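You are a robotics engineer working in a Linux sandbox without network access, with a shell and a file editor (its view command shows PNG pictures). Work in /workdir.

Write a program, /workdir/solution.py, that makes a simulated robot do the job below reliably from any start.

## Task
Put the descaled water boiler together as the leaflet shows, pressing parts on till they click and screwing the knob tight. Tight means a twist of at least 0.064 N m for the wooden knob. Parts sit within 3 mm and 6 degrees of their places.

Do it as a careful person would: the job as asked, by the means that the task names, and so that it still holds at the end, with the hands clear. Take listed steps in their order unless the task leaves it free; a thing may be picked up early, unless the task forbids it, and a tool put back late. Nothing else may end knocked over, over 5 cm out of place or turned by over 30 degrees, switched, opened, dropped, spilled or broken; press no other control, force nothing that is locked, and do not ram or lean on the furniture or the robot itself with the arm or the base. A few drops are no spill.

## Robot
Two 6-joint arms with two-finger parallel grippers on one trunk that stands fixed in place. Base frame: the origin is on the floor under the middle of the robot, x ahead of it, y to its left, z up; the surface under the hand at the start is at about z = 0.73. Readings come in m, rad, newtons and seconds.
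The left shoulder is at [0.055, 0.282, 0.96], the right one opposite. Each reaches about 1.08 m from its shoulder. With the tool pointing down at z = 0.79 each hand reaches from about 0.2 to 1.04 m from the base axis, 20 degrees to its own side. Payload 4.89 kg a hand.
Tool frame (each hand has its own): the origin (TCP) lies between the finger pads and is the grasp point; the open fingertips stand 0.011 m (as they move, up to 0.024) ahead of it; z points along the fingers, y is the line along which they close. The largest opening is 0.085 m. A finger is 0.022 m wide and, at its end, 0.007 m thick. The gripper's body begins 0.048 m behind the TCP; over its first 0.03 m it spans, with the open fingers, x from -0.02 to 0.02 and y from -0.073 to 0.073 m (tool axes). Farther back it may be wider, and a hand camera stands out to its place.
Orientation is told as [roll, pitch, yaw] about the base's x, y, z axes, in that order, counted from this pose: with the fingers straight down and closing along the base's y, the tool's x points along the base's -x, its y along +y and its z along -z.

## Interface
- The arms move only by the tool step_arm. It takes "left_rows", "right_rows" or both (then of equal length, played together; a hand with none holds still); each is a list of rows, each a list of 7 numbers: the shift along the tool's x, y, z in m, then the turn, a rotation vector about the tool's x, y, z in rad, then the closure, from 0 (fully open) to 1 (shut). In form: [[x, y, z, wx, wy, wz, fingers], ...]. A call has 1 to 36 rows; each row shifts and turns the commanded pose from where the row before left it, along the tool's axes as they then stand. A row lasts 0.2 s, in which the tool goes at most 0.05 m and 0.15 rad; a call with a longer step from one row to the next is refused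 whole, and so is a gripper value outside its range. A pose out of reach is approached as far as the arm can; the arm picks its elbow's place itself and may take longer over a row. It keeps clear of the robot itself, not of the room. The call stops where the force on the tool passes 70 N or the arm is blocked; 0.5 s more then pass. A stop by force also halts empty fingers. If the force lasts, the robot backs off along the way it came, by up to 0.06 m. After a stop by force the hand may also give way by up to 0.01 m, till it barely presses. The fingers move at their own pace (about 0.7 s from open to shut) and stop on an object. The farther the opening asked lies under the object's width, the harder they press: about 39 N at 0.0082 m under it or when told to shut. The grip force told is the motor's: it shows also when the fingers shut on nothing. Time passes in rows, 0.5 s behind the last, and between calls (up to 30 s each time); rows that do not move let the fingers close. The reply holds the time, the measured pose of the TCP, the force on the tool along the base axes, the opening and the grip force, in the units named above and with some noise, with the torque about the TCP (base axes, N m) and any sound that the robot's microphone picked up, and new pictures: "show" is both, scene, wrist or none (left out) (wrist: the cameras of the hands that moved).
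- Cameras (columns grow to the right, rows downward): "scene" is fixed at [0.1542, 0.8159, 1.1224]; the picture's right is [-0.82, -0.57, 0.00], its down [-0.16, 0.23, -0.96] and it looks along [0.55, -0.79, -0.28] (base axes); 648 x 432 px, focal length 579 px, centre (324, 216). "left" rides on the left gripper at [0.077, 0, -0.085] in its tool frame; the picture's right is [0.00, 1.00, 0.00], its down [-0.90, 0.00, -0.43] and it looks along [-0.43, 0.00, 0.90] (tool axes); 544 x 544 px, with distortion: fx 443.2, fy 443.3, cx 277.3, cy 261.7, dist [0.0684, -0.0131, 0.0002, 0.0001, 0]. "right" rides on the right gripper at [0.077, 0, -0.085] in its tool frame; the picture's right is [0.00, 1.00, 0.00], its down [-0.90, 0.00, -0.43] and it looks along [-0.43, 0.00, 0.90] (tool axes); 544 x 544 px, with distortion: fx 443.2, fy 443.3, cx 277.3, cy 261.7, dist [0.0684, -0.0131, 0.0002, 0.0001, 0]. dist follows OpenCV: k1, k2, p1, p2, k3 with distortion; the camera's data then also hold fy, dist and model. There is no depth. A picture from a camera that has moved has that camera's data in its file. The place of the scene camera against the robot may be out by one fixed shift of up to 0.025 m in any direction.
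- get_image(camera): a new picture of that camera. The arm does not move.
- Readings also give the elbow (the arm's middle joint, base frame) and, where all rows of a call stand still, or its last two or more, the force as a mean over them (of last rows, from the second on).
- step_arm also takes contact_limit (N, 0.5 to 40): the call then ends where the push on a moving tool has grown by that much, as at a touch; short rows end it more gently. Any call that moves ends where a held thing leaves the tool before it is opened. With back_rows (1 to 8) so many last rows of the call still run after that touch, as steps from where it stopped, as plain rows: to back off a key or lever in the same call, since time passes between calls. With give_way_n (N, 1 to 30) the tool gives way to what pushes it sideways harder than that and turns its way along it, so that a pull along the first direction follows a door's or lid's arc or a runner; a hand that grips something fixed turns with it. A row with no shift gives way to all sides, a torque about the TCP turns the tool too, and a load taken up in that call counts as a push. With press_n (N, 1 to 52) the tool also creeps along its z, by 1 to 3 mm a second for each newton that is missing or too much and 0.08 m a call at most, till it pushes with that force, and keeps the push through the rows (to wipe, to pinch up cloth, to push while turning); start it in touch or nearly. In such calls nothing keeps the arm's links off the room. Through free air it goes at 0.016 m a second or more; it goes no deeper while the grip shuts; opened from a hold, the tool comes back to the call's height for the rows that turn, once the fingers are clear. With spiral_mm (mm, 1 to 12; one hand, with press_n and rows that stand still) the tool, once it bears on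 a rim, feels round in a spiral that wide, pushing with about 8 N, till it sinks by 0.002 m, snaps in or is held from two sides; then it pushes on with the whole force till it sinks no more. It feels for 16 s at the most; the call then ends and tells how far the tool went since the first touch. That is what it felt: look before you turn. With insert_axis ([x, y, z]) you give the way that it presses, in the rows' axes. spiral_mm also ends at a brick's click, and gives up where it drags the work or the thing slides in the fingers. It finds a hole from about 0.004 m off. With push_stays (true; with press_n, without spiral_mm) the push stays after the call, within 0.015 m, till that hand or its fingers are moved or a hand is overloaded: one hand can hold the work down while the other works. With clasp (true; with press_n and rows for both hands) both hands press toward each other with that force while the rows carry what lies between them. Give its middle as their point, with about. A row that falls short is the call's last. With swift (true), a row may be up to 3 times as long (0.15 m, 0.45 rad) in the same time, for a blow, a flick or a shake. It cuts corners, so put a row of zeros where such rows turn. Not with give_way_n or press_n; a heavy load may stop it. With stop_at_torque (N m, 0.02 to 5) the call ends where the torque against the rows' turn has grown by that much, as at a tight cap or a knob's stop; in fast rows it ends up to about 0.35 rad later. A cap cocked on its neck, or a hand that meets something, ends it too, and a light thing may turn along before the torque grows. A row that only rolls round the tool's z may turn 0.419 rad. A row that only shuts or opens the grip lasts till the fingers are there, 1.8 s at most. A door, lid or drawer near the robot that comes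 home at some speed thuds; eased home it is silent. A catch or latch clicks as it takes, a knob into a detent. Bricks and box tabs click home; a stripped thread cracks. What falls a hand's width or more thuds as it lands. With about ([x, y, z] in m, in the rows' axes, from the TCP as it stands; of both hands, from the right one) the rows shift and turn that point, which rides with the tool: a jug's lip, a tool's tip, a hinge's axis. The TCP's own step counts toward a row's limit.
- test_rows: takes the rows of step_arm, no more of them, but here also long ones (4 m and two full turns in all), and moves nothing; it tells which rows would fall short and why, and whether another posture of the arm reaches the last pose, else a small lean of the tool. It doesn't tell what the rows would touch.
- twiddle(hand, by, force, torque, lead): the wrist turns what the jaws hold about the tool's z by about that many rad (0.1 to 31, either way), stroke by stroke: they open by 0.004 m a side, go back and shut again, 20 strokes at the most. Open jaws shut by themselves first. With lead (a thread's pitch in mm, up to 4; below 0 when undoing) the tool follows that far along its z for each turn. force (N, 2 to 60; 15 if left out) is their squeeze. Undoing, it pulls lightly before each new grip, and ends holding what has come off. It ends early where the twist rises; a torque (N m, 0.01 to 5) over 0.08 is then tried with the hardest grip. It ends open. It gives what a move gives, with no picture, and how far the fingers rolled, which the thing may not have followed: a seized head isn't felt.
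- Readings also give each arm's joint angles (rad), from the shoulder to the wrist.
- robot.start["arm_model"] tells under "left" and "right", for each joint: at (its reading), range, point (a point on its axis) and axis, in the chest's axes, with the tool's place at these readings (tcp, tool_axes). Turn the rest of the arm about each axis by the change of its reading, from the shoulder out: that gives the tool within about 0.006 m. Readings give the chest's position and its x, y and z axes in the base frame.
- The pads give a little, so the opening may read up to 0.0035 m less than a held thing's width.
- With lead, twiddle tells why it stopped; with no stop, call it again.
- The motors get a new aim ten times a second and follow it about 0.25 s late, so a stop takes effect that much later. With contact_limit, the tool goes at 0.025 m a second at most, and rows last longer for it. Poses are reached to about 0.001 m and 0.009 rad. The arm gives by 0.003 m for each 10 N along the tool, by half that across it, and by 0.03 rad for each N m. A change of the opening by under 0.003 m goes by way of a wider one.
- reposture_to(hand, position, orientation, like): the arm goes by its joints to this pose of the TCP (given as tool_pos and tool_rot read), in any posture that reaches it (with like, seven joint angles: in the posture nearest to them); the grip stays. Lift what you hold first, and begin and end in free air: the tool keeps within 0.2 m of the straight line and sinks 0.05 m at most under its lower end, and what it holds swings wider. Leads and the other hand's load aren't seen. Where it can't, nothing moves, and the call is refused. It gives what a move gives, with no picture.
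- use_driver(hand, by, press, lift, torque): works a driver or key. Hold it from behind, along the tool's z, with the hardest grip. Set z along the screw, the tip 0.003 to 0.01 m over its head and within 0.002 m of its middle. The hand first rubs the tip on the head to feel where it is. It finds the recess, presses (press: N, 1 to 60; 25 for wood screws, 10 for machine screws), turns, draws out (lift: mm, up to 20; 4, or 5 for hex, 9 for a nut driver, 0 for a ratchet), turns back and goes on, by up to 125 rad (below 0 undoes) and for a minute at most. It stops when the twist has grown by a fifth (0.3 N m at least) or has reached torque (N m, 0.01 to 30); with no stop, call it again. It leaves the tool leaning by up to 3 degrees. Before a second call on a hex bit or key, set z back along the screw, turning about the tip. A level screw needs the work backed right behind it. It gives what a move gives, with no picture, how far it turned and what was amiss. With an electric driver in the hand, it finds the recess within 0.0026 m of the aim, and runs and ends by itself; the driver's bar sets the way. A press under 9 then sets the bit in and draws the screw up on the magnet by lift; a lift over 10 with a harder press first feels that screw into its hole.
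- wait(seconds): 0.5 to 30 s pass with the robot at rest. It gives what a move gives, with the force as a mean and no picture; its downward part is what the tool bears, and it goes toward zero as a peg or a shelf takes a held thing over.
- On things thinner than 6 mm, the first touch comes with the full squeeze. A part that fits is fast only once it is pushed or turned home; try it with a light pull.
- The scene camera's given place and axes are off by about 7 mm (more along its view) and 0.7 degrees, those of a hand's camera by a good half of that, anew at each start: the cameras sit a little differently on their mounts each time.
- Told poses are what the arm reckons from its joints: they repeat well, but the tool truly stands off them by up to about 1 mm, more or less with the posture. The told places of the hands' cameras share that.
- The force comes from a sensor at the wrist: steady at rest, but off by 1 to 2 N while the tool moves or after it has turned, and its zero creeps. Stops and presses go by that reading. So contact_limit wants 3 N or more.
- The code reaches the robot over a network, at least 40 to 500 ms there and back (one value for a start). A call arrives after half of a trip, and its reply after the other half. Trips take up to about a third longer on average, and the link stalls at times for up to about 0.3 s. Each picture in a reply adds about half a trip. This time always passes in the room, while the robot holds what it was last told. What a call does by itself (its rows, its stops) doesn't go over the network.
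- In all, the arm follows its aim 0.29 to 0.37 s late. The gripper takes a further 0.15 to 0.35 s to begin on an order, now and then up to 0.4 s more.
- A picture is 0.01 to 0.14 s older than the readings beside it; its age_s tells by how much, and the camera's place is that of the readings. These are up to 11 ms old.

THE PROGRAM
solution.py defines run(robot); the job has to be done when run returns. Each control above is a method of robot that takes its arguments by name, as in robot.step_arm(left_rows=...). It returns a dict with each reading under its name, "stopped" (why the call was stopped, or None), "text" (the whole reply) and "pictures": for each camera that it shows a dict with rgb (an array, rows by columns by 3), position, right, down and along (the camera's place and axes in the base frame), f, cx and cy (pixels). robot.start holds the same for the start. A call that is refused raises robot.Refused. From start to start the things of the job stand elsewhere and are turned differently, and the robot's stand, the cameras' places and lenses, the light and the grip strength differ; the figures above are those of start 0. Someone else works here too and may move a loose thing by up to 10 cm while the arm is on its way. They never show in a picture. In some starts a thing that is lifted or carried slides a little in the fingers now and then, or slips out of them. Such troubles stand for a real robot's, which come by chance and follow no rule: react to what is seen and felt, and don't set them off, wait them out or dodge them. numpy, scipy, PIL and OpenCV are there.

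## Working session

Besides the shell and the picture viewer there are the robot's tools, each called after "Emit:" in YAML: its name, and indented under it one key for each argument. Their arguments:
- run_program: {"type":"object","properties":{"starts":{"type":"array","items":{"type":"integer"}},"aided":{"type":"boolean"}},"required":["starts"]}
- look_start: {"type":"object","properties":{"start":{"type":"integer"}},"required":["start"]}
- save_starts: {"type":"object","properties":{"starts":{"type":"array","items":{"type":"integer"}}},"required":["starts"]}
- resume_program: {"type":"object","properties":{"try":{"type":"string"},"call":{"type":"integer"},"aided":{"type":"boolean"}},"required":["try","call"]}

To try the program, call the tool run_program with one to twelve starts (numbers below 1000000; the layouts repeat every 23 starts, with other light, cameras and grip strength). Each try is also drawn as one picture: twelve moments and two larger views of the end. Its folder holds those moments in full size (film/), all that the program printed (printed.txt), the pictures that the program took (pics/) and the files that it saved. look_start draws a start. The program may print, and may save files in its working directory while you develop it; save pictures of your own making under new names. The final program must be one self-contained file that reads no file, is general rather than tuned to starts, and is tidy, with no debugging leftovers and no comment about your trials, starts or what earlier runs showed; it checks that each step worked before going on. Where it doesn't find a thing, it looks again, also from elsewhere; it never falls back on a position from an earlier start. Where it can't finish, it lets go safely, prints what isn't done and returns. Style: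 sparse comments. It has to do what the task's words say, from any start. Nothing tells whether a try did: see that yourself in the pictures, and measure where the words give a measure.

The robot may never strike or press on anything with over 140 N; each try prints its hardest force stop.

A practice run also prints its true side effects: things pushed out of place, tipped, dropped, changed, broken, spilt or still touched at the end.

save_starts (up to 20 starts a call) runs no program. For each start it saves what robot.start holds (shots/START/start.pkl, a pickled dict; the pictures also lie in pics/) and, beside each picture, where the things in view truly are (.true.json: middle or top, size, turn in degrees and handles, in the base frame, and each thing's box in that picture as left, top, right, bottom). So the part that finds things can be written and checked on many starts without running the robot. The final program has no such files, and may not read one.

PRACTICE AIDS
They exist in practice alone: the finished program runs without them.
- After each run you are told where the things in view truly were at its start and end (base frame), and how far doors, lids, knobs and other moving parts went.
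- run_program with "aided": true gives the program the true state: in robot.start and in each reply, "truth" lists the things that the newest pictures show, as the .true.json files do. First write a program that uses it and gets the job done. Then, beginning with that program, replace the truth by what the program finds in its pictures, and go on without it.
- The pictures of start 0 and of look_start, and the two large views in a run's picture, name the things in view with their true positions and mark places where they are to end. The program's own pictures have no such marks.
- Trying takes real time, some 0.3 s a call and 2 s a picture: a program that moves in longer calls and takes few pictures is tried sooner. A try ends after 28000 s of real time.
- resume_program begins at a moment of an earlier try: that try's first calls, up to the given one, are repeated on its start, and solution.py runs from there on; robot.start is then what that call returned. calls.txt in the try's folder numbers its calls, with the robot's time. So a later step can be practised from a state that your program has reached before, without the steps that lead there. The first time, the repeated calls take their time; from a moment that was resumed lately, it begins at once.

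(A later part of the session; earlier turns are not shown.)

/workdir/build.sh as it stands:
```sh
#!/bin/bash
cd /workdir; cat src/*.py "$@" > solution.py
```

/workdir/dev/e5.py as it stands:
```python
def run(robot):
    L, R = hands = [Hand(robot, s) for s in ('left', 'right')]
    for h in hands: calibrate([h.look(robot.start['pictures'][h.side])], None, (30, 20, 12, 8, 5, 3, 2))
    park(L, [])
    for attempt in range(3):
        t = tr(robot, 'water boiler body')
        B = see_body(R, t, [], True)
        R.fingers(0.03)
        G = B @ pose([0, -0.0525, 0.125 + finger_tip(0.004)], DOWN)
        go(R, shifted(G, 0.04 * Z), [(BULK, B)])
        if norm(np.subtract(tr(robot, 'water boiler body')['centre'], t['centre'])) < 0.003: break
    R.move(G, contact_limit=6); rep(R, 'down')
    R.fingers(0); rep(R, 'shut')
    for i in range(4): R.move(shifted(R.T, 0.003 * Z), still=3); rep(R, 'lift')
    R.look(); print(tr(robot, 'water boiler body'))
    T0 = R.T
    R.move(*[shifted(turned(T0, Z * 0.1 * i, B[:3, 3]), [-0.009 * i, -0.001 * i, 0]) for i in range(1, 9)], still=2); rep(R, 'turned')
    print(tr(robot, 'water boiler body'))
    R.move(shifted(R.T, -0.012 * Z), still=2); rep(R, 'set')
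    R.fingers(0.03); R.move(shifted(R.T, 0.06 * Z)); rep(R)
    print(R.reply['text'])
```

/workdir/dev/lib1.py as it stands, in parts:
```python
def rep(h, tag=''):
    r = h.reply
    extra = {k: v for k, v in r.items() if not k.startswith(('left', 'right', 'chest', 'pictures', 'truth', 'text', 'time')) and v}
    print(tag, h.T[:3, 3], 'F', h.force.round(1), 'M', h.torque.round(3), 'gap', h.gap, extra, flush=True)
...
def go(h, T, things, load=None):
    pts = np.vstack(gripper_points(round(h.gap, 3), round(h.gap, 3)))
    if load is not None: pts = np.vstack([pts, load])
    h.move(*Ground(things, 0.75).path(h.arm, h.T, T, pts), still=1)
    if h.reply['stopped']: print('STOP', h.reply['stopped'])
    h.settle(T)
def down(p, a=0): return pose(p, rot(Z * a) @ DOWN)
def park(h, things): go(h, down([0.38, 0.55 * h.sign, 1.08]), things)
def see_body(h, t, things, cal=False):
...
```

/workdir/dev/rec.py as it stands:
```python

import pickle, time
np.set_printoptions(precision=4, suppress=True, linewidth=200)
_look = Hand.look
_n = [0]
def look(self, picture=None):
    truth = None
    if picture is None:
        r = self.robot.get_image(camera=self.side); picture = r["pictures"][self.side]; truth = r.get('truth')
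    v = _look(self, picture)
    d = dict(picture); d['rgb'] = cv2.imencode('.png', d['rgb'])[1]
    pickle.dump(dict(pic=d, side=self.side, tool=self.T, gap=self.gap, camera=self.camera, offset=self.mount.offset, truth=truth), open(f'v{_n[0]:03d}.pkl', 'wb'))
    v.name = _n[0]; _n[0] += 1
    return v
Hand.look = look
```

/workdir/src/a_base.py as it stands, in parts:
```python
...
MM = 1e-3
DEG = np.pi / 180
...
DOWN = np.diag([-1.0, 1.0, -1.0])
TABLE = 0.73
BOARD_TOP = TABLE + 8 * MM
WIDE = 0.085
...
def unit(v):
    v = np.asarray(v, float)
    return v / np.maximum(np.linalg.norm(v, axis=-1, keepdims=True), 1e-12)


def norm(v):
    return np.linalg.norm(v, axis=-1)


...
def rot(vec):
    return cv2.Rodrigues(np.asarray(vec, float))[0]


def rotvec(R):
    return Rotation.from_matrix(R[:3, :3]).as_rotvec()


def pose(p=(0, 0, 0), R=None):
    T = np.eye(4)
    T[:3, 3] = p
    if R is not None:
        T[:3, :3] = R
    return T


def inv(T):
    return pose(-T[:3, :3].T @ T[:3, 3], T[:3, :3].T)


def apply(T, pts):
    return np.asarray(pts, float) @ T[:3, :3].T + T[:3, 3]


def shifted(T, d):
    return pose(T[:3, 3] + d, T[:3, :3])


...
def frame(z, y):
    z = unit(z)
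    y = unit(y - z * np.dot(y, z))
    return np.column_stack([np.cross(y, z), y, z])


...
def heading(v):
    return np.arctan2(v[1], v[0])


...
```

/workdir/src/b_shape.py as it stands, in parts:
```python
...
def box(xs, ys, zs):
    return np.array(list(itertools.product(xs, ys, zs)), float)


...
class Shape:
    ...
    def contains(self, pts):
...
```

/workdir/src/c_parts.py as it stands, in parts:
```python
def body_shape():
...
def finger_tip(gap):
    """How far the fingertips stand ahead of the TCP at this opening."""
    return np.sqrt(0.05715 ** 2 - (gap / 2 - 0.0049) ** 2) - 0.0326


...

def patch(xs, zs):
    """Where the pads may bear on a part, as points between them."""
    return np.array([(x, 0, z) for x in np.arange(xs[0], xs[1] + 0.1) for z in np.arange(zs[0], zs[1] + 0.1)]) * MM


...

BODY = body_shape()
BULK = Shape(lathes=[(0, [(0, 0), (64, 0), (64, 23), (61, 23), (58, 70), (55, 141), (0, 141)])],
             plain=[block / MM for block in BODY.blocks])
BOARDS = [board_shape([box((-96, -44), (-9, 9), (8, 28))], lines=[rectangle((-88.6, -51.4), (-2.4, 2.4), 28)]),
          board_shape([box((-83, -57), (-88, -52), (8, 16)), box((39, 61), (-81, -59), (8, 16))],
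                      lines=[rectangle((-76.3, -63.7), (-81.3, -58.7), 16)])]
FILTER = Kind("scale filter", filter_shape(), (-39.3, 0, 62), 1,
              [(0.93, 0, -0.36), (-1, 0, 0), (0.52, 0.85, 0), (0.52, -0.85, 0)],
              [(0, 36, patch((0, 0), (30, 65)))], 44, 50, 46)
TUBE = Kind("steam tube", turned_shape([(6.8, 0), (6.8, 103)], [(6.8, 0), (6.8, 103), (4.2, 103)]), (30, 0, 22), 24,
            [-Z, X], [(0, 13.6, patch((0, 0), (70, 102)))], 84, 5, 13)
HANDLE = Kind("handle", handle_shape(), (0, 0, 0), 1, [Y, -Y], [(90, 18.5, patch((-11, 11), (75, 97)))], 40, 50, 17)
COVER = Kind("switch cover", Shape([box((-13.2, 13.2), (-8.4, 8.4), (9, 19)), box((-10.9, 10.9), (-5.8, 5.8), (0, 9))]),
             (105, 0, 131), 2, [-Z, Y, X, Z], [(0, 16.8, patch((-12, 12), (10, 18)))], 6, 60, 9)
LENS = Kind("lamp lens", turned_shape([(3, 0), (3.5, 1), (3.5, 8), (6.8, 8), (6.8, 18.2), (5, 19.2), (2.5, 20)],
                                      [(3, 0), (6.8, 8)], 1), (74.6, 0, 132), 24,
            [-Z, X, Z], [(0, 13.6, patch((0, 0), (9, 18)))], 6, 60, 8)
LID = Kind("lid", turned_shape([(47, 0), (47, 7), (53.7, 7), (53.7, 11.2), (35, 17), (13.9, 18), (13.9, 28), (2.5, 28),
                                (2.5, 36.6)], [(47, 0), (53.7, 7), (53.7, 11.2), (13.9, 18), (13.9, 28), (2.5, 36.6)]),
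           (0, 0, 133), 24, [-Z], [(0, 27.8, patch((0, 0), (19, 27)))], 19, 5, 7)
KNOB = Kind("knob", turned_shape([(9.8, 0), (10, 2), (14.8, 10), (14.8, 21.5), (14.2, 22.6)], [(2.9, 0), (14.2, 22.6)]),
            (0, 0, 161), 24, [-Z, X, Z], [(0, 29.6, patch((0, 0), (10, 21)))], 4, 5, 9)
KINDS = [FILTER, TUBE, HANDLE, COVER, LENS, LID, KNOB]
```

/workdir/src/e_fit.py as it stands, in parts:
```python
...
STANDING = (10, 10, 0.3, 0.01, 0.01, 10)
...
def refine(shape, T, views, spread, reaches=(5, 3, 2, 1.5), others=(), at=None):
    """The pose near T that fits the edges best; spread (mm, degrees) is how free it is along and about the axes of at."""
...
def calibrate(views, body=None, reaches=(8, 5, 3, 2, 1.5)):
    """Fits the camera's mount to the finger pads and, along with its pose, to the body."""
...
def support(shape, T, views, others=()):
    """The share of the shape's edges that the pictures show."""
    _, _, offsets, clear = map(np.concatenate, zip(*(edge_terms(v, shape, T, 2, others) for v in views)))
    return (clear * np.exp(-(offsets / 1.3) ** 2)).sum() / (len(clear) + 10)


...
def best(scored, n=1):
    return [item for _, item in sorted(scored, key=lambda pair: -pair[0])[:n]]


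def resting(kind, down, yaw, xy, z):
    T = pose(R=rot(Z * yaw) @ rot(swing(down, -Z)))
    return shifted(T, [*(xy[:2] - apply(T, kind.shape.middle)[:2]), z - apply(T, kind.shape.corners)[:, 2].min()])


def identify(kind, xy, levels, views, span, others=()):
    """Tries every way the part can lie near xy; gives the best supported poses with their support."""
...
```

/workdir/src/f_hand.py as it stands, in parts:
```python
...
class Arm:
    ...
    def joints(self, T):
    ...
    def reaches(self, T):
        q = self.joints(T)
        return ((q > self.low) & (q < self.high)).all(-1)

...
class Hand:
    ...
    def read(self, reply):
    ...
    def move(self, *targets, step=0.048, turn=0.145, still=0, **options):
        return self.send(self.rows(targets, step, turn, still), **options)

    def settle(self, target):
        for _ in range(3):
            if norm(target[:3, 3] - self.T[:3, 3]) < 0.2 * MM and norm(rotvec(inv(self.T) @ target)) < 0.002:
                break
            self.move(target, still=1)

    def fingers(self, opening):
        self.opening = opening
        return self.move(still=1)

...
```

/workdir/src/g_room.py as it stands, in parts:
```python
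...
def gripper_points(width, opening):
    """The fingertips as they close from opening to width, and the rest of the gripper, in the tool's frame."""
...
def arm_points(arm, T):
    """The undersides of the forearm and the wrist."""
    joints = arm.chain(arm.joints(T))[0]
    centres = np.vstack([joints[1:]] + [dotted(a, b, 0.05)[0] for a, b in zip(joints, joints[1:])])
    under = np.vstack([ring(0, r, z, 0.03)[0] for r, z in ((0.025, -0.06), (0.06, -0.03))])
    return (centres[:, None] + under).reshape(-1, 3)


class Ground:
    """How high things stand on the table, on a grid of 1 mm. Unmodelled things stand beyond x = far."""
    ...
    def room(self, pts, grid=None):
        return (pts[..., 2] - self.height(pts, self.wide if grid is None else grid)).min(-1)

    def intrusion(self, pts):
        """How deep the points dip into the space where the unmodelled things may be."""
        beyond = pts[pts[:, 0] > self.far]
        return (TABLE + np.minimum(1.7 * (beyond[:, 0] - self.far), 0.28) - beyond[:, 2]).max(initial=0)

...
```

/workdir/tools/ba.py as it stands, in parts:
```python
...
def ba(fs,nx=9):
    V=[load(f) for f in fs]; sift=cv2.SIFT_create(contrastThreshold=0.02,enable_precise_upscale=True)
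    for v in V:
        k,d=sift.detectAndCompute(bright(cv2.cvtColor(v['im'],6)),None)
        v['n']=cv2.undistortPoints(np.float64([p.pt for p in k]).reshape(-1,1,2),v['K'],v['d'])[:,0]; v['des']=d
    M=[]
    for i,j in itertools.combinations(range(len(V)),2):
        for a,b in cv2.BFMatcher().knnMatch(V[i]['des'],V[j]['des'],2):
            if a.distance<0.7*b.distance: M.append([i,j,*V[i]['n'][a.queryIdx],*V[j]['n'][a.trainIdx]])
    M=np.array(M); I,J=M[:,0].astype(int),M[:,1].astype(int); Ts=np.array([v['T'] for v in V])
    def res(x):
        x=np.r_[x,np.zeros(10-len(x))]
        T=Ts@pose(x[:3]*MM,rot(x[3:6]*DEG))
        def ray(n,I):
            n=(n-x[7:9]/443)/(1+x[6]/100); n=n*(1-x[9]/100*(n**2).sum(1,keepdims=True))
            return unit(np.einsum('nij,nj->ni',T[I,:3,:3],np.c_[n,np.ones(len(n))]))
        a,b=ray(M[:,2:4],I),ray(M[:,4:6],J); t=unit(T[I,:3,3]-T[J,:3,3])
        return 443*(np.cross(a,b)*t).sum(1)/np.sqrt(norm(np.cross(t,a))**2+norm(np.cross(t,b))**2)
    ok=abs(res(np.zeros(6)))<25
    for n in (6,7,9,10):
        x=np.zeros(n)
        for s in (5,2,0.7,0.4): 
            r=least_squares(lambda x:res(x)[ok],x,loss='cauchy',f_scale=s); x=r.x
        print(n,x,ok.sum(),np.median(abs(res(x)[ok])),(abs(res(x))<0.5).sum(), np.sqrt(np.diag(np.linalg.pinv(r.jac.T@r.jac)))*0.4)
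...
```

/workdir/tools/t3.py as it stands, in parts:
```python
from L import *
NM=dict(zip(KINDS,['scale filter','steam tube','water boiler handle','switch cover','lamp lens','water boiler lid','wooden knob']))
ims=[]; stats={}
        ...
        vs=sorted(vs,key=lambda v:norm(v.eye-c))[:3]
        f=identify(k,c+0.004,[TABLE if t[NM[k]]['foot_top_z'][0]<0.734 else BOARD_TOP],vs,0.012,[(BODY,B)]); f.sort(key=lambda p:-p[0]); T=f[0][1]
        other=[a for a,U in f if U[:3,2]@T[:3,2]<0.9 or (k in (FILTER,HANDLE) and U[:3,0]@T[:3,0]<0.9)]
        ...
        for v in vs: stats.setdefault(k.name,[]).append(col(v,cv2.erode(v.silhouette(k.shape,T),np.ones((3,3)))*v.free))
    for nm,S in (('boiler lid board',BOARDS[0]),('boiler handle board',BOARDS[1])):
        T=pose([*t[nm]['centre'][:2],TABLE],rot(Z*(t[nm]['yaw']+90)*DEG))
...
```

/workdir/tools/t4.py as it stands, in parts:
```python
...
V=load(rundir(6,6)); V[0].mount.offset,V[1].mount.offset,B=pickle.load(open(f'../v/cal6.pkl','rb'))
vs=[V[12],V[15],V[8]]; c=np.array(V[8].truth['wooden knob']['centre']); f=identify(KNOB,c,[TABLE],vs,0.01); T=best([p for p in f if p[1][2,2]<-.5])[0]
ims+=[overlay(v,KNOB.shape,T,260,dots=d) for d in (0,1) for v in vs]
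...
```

```bash
cd /workdir && python - <<'E'
s=open('src/c_parts.py').read()
s=s[:s.index('def patch(')]+'''class Side:
    """A place to grip a part: its middle, the closing line, the width, and the half sizes of the bearing patch."""

    def __init__(self, middle, across, width, half, up=Z, cost=0):
        self.T, self.width, self.cost = pose(np.array(middle) * MM, frame(up, across)), width * MM, cost
        xs, zs = (np.linspace(-h, h, min(2 * int(h) + 1, 15)) for h in half)
        self.patch = box(xs, [0], zs) * MM


class Kind:
    """A part: its seat in the body's frame, how many turns about its z look alike, and the sides it can rest on.

    It meets its place entry above the seat. Going on, the fingers stay above its level floor and lean by lean at most.
    """

    def __init__(self, name, shape, seat, spins, rests, sides, floor, lean, entry):
        self.name, self.shape, self.seat = name, shape, pose(np.array(seat) * MM)
        self.spins = [pose(R=rot(Z * 2 * np.pi * i / spins)) for i in range(spins)]
        self.round = spins > 2
        self.rests, self.sides = unit(rests), sides
        self.floor, self.lean, self.entry = floor * MM, lean * DEG, entry * MM


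'''+s[s.index('BODY = body_shape()'):]
s=s.replace("[(0, 36, patch((0, 0), (30, 65)))]","[Side((0, 0, 55), Y, 36, (0, 10)), Side((11, 0, 56), Y, 14, (8, 5), cost=0.3),\n               Side((0, 0, 32.8), Z, 65.6, (15, 0), X, 0.5)]")
s=s.replace("[(0, 13.6, patch((0, 0), (70, 102)))]","[Side((0, 0, 94), Y, 13.6, (0, 8))]")
s=s.replace("[(90, 18.5, patch((-11, 11), (75, 97)))]","[Side((127.8, 0, 82), X, 18.5, (11, 11), (0.03, 0, 1))]")
s=s.replace("[(0, 16.8, patch((-12, 12), (10, 18)))]","[Side((0, 0, 14), Y, 16.8, (12, 4)), Side((0, 0, 14), X, 26.4, (7, 4), cost=0.2)]")
s=s.replace("[(0, 13.6, patch((0, 0), (9, 18)))]","[Side((0, 0, 13.2), Y, 13.6, (0, 4))]")
s=s.replace("[(0, 27.8, patch((0, 0), (19, 27)))]","[Side((0, 0, 23), Y, 27.8, (0, 4))]")
s=s.replace("[(0, 29.6, patch((0, 0), (10, 21)))]","[Side((0, 0, 15.7), Y, 29.6, (0, 5))]")
open('src/c_parts.py','w').write(s)
E
cat > src/h_grip.py <<'E'


# ---------------------------------------------------------------- choosing grips

PLAY = 9 * MM


@functools.cache
def holds(side, tilt, flip):
    """Tool poses in the part's frame, those whose pads bear best first, each with its cost."""
    R = rot(Y * tilt * DEG) @ DOWN @ rot(Z * np.pi * flip)
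    tips = box(np.arange(-20, 21), [0], np.arange(-8, 20, 0.5)) * MM
    q = side.patch @ R - tips[:, None]
    inside = np.minimum(11 * MM - abs(q[..., 0]), 13 * MM - abs(q[..., 2] + 13 * MM))
    bearing = np.clip(inside / (2 * MM) + 0.25, 0, 1).mean(1)
    costs = side.cost + 2.5 * (1 - bearing) + 20 * abs(tips[:, 0]) + 10 * tips[:, 2]
    order = [i for i in np.argsort(costs) if bearing[i] > 0.25]
    return side.T[:3, :3] @ R, apply(side.T, (tips[order] - finger_tip(side.width) * Z) @ R.T), costs[order]


class Grip:
    def __init__(self, cost, part, hold, width):
        self.cost, self.part, self.hold, self.width = cost, part, hold, width
        self.tool = part @ hold
        self.tips, self.rest = gripper_points(width, width + PLAY)

    def clear_of(self, ground, tool):
        return ground.room(apply(tool, self.tips), ground.near) > 0.8 * MM and ground.room(apply(tool, self.rest)) > 4 * MM


def depth_along(kind, down):
    return (kind.shape.corners @ down).max()


def grips(kind, T, ground, down, depth, lean):
    """Ways to take the part and set it down with its side down lowest, the gripper reaching depth that way at most."""
    found = []
    spins = kind.spins[:12] if kind.round and abs(down[2]) > 0.99 else kind.spins
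    if kind.round and abs(T[2, 2]) < 0.9:
        T = T @ pose(R=rot(Z * heading(T[2, :2])))
    for spin, side, tilt, flip in itertools.product(spins, kind.sides, range(-180, 180, 15), (0, 1)):
        part = T @ spin
        R, places, costs = holds(side, tilt, flip)
        now, then = -part[2, :3] @ R, down @ R
        if now[2] < np.cos(63 * DEG) or then[2] < np.cos(lean + DEG) or max(abs(now[1]), abs(then[1])) > 0.45:
            continue
        pts = np.vstack(gripper_points(side.width, side.width + PLAY))
        allowed = np.ones(len(places), bool)
        for d, limit in ((-part[2, :3], depth_along(kind, -part[2, :3]) - MM), (down, depth)):
            allowed &= places @ d + (pts @ (d @ R)).max() < limit
        awkward = 0.6 * (np.arccos(min(now[2], 1)) ** 3 + np.arccos(min(then[2], 1)) ** 3) + 4 * (now[1] ** 2 + then[1] ** 2)
        apart = pts[(abs(pts[:, 1]) > side.width / 2 + 2 * MM) | (pts[:, 2] < -0.03)]
        for i in np.flatnonzero(allowed)[:120:4]:
            grip = Grip(costs[i] + awkward, part, pose(places[i], R), side.width)
            if grip.clear_of(ground, grip.tool) and not kind.shape.contains(apply(grip.hold, apart)).any():
                grip.cost += 0.4 * (ground.room(apply(grip.tool, grip.tips)) < 0)
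                found.append(grip)
                break
    return sorted(found, key=lambda g: g.cost)


def strain(arm, tool, ground):
    """How unhandy this tool pose is for the arm; infinite where it cannot be had."""
    if not arm.reaches(np.array([tool, shifted(tool, max(TABLE + 0.2 - tool[2, 3], 0.05) * Z)])).all():
        return np.inf
    q, links = arm.joints(tool), arm_points(arm, tool)
    if ground.room(links) < 0.01:
        return np.inf
    cloud = np.vstack([links, apply(tool, gripper_points(0.02, 0.03)[1])])
    return (12 * ground.intrusion(cloud) + 0.01 * q[5] ** 4 + 0.3 * (q[4] - np.pi / 2) ** 2 + 0.6 * max(1.5 - q[2], 0) ** 2
            + 0.5 * max(-tool[2, 0], 0))
E
cat >> dev/lib1.py <<'E'
NM = dict(zip(KINDS, ['scale filter', 'steam tube', 'water boiler handle', 'switch cover', 'lamp lens', 'water boiler lid', 'wooden knob']))
def truths(robot):
    out = {}
    for c in ('scene', 'left', 'right'):
        out.update({t['name']: t for t in robot.get_image(camera=c)['truth']})
    return out
def fetch(robot, h, kind, B, things):
    while True:
        t = truths(robot)[NM[kind]]; c = np.array(t['centre']); vs = []
        h.fingers(WIDE)
        for a in (-0.9, 0.9):
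            go(h, down([*c[:2], max(c[2] + 0.11, 0.91 if norm(c[:2] - B[:2, 3]) < 0.2 else 0)], a), things); vs.append(h.look())
        f = identify(kind, c, [TABLE if t['foot_top_z'][0] < 0.734 else BOARD_TOP], vs, 0.01); T = best(f)[0]
        g = Ground(things, 0.75)
        opts = [(gr.cost + strain(h.arm, gr.tool, g) + strain(h.arm, B @ kind.seat @ s @ gr.hold, g), (gr, s)) for gr in grips(kind, T, g, -Z, -kind.floor, kind.lean)[:24] for s in kind.spins]
        gr, spin = best(opts)[0]
        print(kind.name, 'support', max(a for a, _ in f), apply(T, kind.shape.middle) - c, 'cost', min(a for a, _ in opts), gr.hold[:3, 3], gr.hold[:3, 2])
        h.opening = gr.width + PLAY
        go(h, shifted(gr.tool, 0.04 * Z), things + [(kind.shape, T)])
        v = h.look(); s = support(kind.shape, refine(kind.shape, T, [v], STANDING), [v]); print('hover', s)
        if norm(np.subtract(truths(robot)[NM[kind]]['centre'], c)) < 0.003: break
    h.move(gr.tool, contact_limit=6); rep(h, 'down'); h.settle(gr.tool)
    h.fingers(0); rep(h, 'shut')
    h.move(shifted(h.T, 0.06 * Z), step=0.015, still=3); rep(h, 'up')
    return inv(gr.hold), spin
def inhand(h, kind, held):
    v = h.look(); T = h.T @ held
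    at = h.T @ pose((0, 0, finger_tip(h.gap) - 0.008))
    T2 = refine(kind.shape, T, [v], (1, 0.3, 1, 0.3, 2, 0.3), (10, 6, 4, 3, 2), at=at)
    D = inv(at) @ T2 @ inv(T) @ at
    print('inhand', D[:3, 3] / MM, rotvec(D) / DEG, support(kind.shape, T2, [v]))
    return inv(h.T) @ T2, v
def offer(robot, h, kind, B, things):
    held, spin = fetch(robot, h, kind, B, things)
    goal = lambda up: shifted(B @ kind.seat @ spin @ inv(held), up * Z)
    go(h, goal(kind.entry + 0.012), things, apply(held, kind.shape.corners))
    held, v = inhand(h, kind, held)
    B2 = refine(BODY, B, [v], (5, 5, 0.01, 0.01, 0.01, 5), (6, 4, 3, 2), [(kind.shape, h.T @ held)])
    print('body now', (B2 - B)[:3, 3] / MM, rotvec(inv(B) @ B2) / DEG, support(BODY, B2, [v], [(kind.shape, h.T @ held)]))
    h.move(goal(kind.entry + 0.005), step=0.005, still=1); h.settle(goal(kind.entry + 0.005)); h.look()
    def say(tag): rep(h, f'{tag} over {(h.T[2, 3] - goal(0)[2, 3]) / MM:.1f} side {((h.T - goal(0))[:2, 3] / MM).round(1)}')
    h.move(still=3); say('free')
    h.move(goal(-0.004), contact_limit=4, step=0.0015); say('touch'); h.look()
    return goal, say
def shove(robot, h, kind, say, n=12, limit=25):
    f0 = h.force[2]
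    for i in range(n):
        h.move(shifted(h.T, -0.0015 * Z), still=2); say('push')
        if h.force[2] - f0 > limit: break
    h.look(); print(truths(robot).get(NM[kind]))
def letgo(h):
    h.move(shifted(h.T, 0.01 * Z), step=0.004, still=3); rep(h, 'eased')
    h.fingers(h.gap + 0.012); h.move(h.T @ pose((0, 0, -0.06))); h.look()
E
cat > dev/e6.py <<'E'
def run(robot):
    L, R = hands = [Hand(robot, s) for s in ('left', 'right')]
    for h in hands: calibrate([h.look(robot.start['pictures'][h.side])], None, (30, 20, 12, 8, 5, 3, 2))
    t = truths(robot)
    boards = [(S, pose([*t[nm]['centre'][:2], TABLE], rot(Z * (t[nm]['yaw'] + 90) * DEG))) for nm, S in zip(('boiler lid board', 'boiler handle board'), BOARDS)]
    done = []; cal = set()
    for h, kind in ((L, FILTER), (L, TUBE), (R, HANDLE), (R, COVER), (R, LENS), (L, LID), (L, KNOB)):
        print('=====', kind.name)
        park(hands[h is L], [])
        B = see_body(h, truths(robot)['water boiler body'], [], h not in cal); cal.add(h)
        things = boards + [(BULK, B)] + [(k.shape, B @ k.seat) for k in done]
        if kind is FILTER:
            things.append((TUBE.shape, pose([*t['steam tube']['centre'][:2], BOARD_TOP])))
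        goal, say = offer(robot, h, kind, B, things)
        if kind is FILTER:
            h.move(shifted(h.T, 0.002 * Z)); h.fingers(0.046); rep(h); h.move(h.T @ pose((0, 0, -0.05))); h.look(); print(truths(robot).get(NM[kind]))
            h.fingers(0)
            P = B @ pose([-0.034, 0, 0.1276 + finger_tip(0)], DOWN)
            if not h.arm.reaches(P): P = P @ pose(R=rot(Z * np.pi))
            go(h, shifted(P, 0.045 * Z), [])
            def say(tag): rep(h, f'{tag} over {(h.T[2, 3] - P[2, 3]) / MM:.1f}')
            h.move(shifted(P, -0.01 * Z), contact_limit=4, step=0.002); say('touch')
            shove(robot, h, kind, say); h.move(shifted(h.T, 0.06 * Z))
        elif kind is KNOB:
            for i in range(3):
                h.read(robot.twiddle(hand=h.side, by=20, lead=0.8, force=30, torque=0.15)); say('twiddle'); print(h.reply['text'][-500:])
                print(truths(robot).get(NM[kind]))
            h.move(shifted(h.T, 0.06 * Z))
        else:
            shove(robot, h, kind, say); letgo(h)
        done.append(kind)
E
./build.sh dev/rec.py dev/lib1.py dev/e6.py; cd tools; python -c "
from L import *
g=Ground([(BULK,pose([.63,0,.73]))],0.75)
for k in KINDS:
  for d in k.rests:
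    t=time.time(); G=grips(k,resting(k,d,0.3,np.array([.6,.3]),TABLE),g,-Z,-k.floor,k.lean)
    print(k.name,d,len(G),[(round(x.cost,2),(x.hold[:3,3]/MM).round(1),x.hold[:3,2].round(2)) for x in G[:1]],round(time.time()-t,2))
" | sed 's/np.float64//g'
```

```text
scale filter [ 0.9326  0.     -0.361 ] 8 [((0.46), array([-8.9,  0. , 66.7]), array([ 0.71,  0.  , -0.71]))] 0.76
scale filter [-1.  0.  0.] 3 [((1.35), array([25.5,  0. , 69.1]), array([-0.71,  0.  , -0.71]))] 0.01
scale filter [0.5219 0.853  0.    ] 0 [] 0.0
scale filter [ 0.5219 -0.853   0.    ] 0 [] 0.0
steam tube [-0. -0. -1.] 24 [((0.1), array([  0.,   0., 109.]), array([ 0.,  0., -1.]))] 0.14
steam tube [1. 0. 0.] 0 [] 0.0
handle [0. 1. 0.] 3 [((1.43), array([128.1, -12.6,  91.8]), array([-0.02,  0.71, -0.71]))] 0.51
handle [-0. -1. -0.] 3 [((1.43), array([128.1,  12.6,  91.8]), array([-0.02, -0.71, -0.71]))] 0.0
switch cover [-0. -0. -1.] 64 [((0.26), array([ 0. ,  0. , 32.4]), array([ 0.,  0., -1.]))] 0.72
switch cover [0. 1. 0.] 8 [((1.78), array([  0. , -13.3,  31.1]), array([ 0.  ,  0.5 , -0.87]))] 0.0
switch cover [1. 0. 0.] 8 [((1.49), array([-10. ,   0. ,  31.3]), array([ 0.5 ,  0.  , -0.87]))] 0.0
switch cover [0. 0. 1.] 0 [] 0.0
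lamp lens [-0. -0. -1.] 192 [((0.05), array([ 0. ,  0. , 32.2]), array([ 0.,  0., -1.]))] 0.15
lamp lens [1. 0. 0.] 6 [((1.96), array([15.2,  0. , 31.6]), array([-0.5 ,  0.  , -0.87]))] 0.01
lamp lens [0. 0. 1.] 0 [] 0.0
lid [-0. -0. -1.] 24 [((0.45), array([ 0. ,  0. , 43.3]), array([ 0.,  0., -1.]))] 0.13
knob [-0. -0. -1.] 24 [((0.06), array([ 0. ,  0. , 32.9]), array([ 0.,  0., -1.]))] 0.14
knob [1. 0. 0.] 0 [] 0.0
knob [0. 0. 1.] 0 [] 0.0
```

Emit:
run_program:
  starts: [1]
  aided: true

```text
start 1: the program ran to its end; ended at 927 s after 578 calls; force stops 9, the hardest at 87 N; side effects: none; picture: runs/009_start1/film.png
truly, at the start (base frame, m): water boiler body middle [0.654, 0.031, 0.8], turned -94.0 degrees; scale filter middle [0.6, 0.22, 0.742], turned 104.0 degrees; steam tube middle [0.533, 0.206, 0.789], turned -89.0 degrees; water boiler handle middle [0.587, -0.19, 0.75], turned -89.0 degrees; switch cover middle [0.477, -0.376, 0.747], turned 77.0 degrees; lamp lens middle [0.692, -0.214, 0.748], turned -58.0 degrees; water boiler lid middle [0.701, 0.371, 0.756], turned -99.0 degrees; wooden knob middle [0.569, 0.352, 0.749], turned 146.0 degrees; boiler lid board middle [0.602, 0.297, 0.744], turned -89.0 degrees; boiler handle board middle [0.604, -0.242, 0.738], turned -89.0 degrees; cup middle [0.864, -0.117, 0.767], turned -86.0 degrees; saucer middle [0.863, -0.1, 0.741], turned -90.0 degrees
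truly, at the end (base frame, m): water boiler body middle [0.656, 0.015, 0.8], turned -120.0 degrees; scale filter middle [0.614, 0.212, 0.742], turned 101.0 degrees; water boiler handle middle [0.604, -0.072, 0.898], turned -120.0 degrees; switch cover middle [0.476, -0.381, 0.747], turned 76.0 degrees; lamp lens middle [0.606, -0.21, 0.748], turned -174.0 degrees; water boiler lid middle [0.656, 0.016, 0.882], turned 35.0 degrees; wooden knob middle [0.656, 0.016, 0.903], turned -57.0 degrees; cup middle [0.864, -0.117, 0.767], turned -86.0 degrees; saucer middle [0.863, -0.1, 0.741], turned -90.0 degrees; silver sachet middle [0.897, 0.02, 0.739]; boiler handle board middle [0.604, -0.247, 0.738], turned -89.0 degrees; boiler lid board middle [0.603, 0.296, 0.744], turned -89.0 degrees; water boiler leaflet middle [1.015, 0.197, 0.864], turned -81.0 degrees
truly, parts that move: kettle lid turns from 0 (shut) to 82 (open) degrees: -0 at the start, -0 to -0 on the way, -0 at the end; kettle switch turns from 0 (shut) to 14 (open) degrees: 0 at the start, 0 to 0 on the way, 0 at the end
3  2.9] M [ 0.17  0.02 -0.47] gap 0.0439 {'stops so far': '9, the hardest at 87 N', 'fingers rolled': 20.001, 'strokes': 7}
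38, -0.5504, 1.0802]
right_tool_rot: [0.0, -0.002, -0.004]
right_wrist_force: [-3.2, -2.0, 1.5]
right_mean force: [-2.76, -1.86, 1.39]
right_ft_torque: [0.37, -0.5, 0.09]
right_finger_gap: 0.0265
right_finger_force: 0.1
right_joint angles: [-0.785, -0.419, 0.0, 2.056, 1.639, 1.571, -0.782]
right_elbow: [-0.057, -0.2929, 1.3479]
chest position: [0.0002, 0.0, 0.96]
chest axes: [[1.0, 0.0, 0.0], [0.0, 1.0, 0.0], [0.0, 0.0, 1.0]]
stops so far: 9, the hardest at 87 N
fingers rolled: 20.001
strokes: 7
{'name': 'wooden knob', 'centre': [0.656, 0.017, 0.907], 'size': [0.03, 0.03, 0.023], 'yaw': -160.0, 'tilt': 0, 'foot_top_z': [0.895, 0.918]}
twiddle over 6.8 side [ 2.3 -2.2] [0.6565 0.0173 0.9317] F [ 0.8 -1.4  3.9] M [ 0.16  0.06 -0.53] gap 0.0421 {'stops so far': '9, the hardest at 87 N', 'fingers rolled': 17.104, 'strokes': 6}
38, -0.5504, 1.0802]
right_tool_rot: [0.0, -0.002, -0.004]
right_wrist_force: [-2.9, -1.7, 1.8]
right_mean force: [-2.89, -1.84, 1.49]
right_ft_torque: [0.34, -0.47, 0.1]
right_finger_gap: 0.0265
right_finger_force: 0.0
right_joint angles: [-0.785, -0.419, 0.0, 2.056, 1.639, 1.571, -0.782]
right_elbow: [-0.057, -0.2929, 1.3479]
chest position: [0.0002, 0.0, 0.96]
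chest axes: [[1.0, 0.0, 0.0], [0.0, 1.0, 0.0], [0.0, 0.0, 1.0]]
stops so far: 9, the hardest at 87 N
fingers rolled: 17.104
strokes: 6
{'name': 'wooden knob', 'centre': [0.656, 0.016, 0.904], 'size': [0.03, 0.03, 0.023], 'yaw': -60.0, 'tilt': 0, 'foot_top_z': [0.892, 0.915]}
twiddle over 6.2 side [ 2.6 -1.9] [0.6568 0.0176 0.9311] F [ 0.9 -1.2  3.5] M [ 0.12  0.08 -0.48] gap 0.0421 {'stopped': 'the twist at the wrist rose to the torque asked for', 'stops so far': '9, the hardest at 87 N', 'fingers rolled': 5.288, 'strokes': 4}
ight_wrist_force: [-3.2, -1.9, 1.7]
right_mean force: [-3.03, -1.74, 1.52]
right_ft_torque: [0.36, -0.5, 0.08]
right_finger_gap: 0.0265
right_finger_force: 0.0
right_joint angles: [-0.785, -0.419, 0.0, 2.056, 1.639, 1.571, -0.782]
right_elbow: [-0.057, -0.2929, 1.3479]
chest position: [0.0002, 0.0, 0.96]
chest axes: [[1.0, 0.0, 0.0], [0.0, 1.0, 0.0], [0.0, 0.0, 1.0]]
stops so far: 9, the hardest at 87 N
fingers rolled: 5.288
strokes: 4
stopped: the twist at the wrist rose to the torque asked for
{'name': 'wooden knob', 'centre': [0.656, 0.016, 0.903], 'size': [0.03, 0.03, 0.023], 'yaw': -57.0, 'tilt': 0, 'foot_top_z': [0.891, 0.914]}
```

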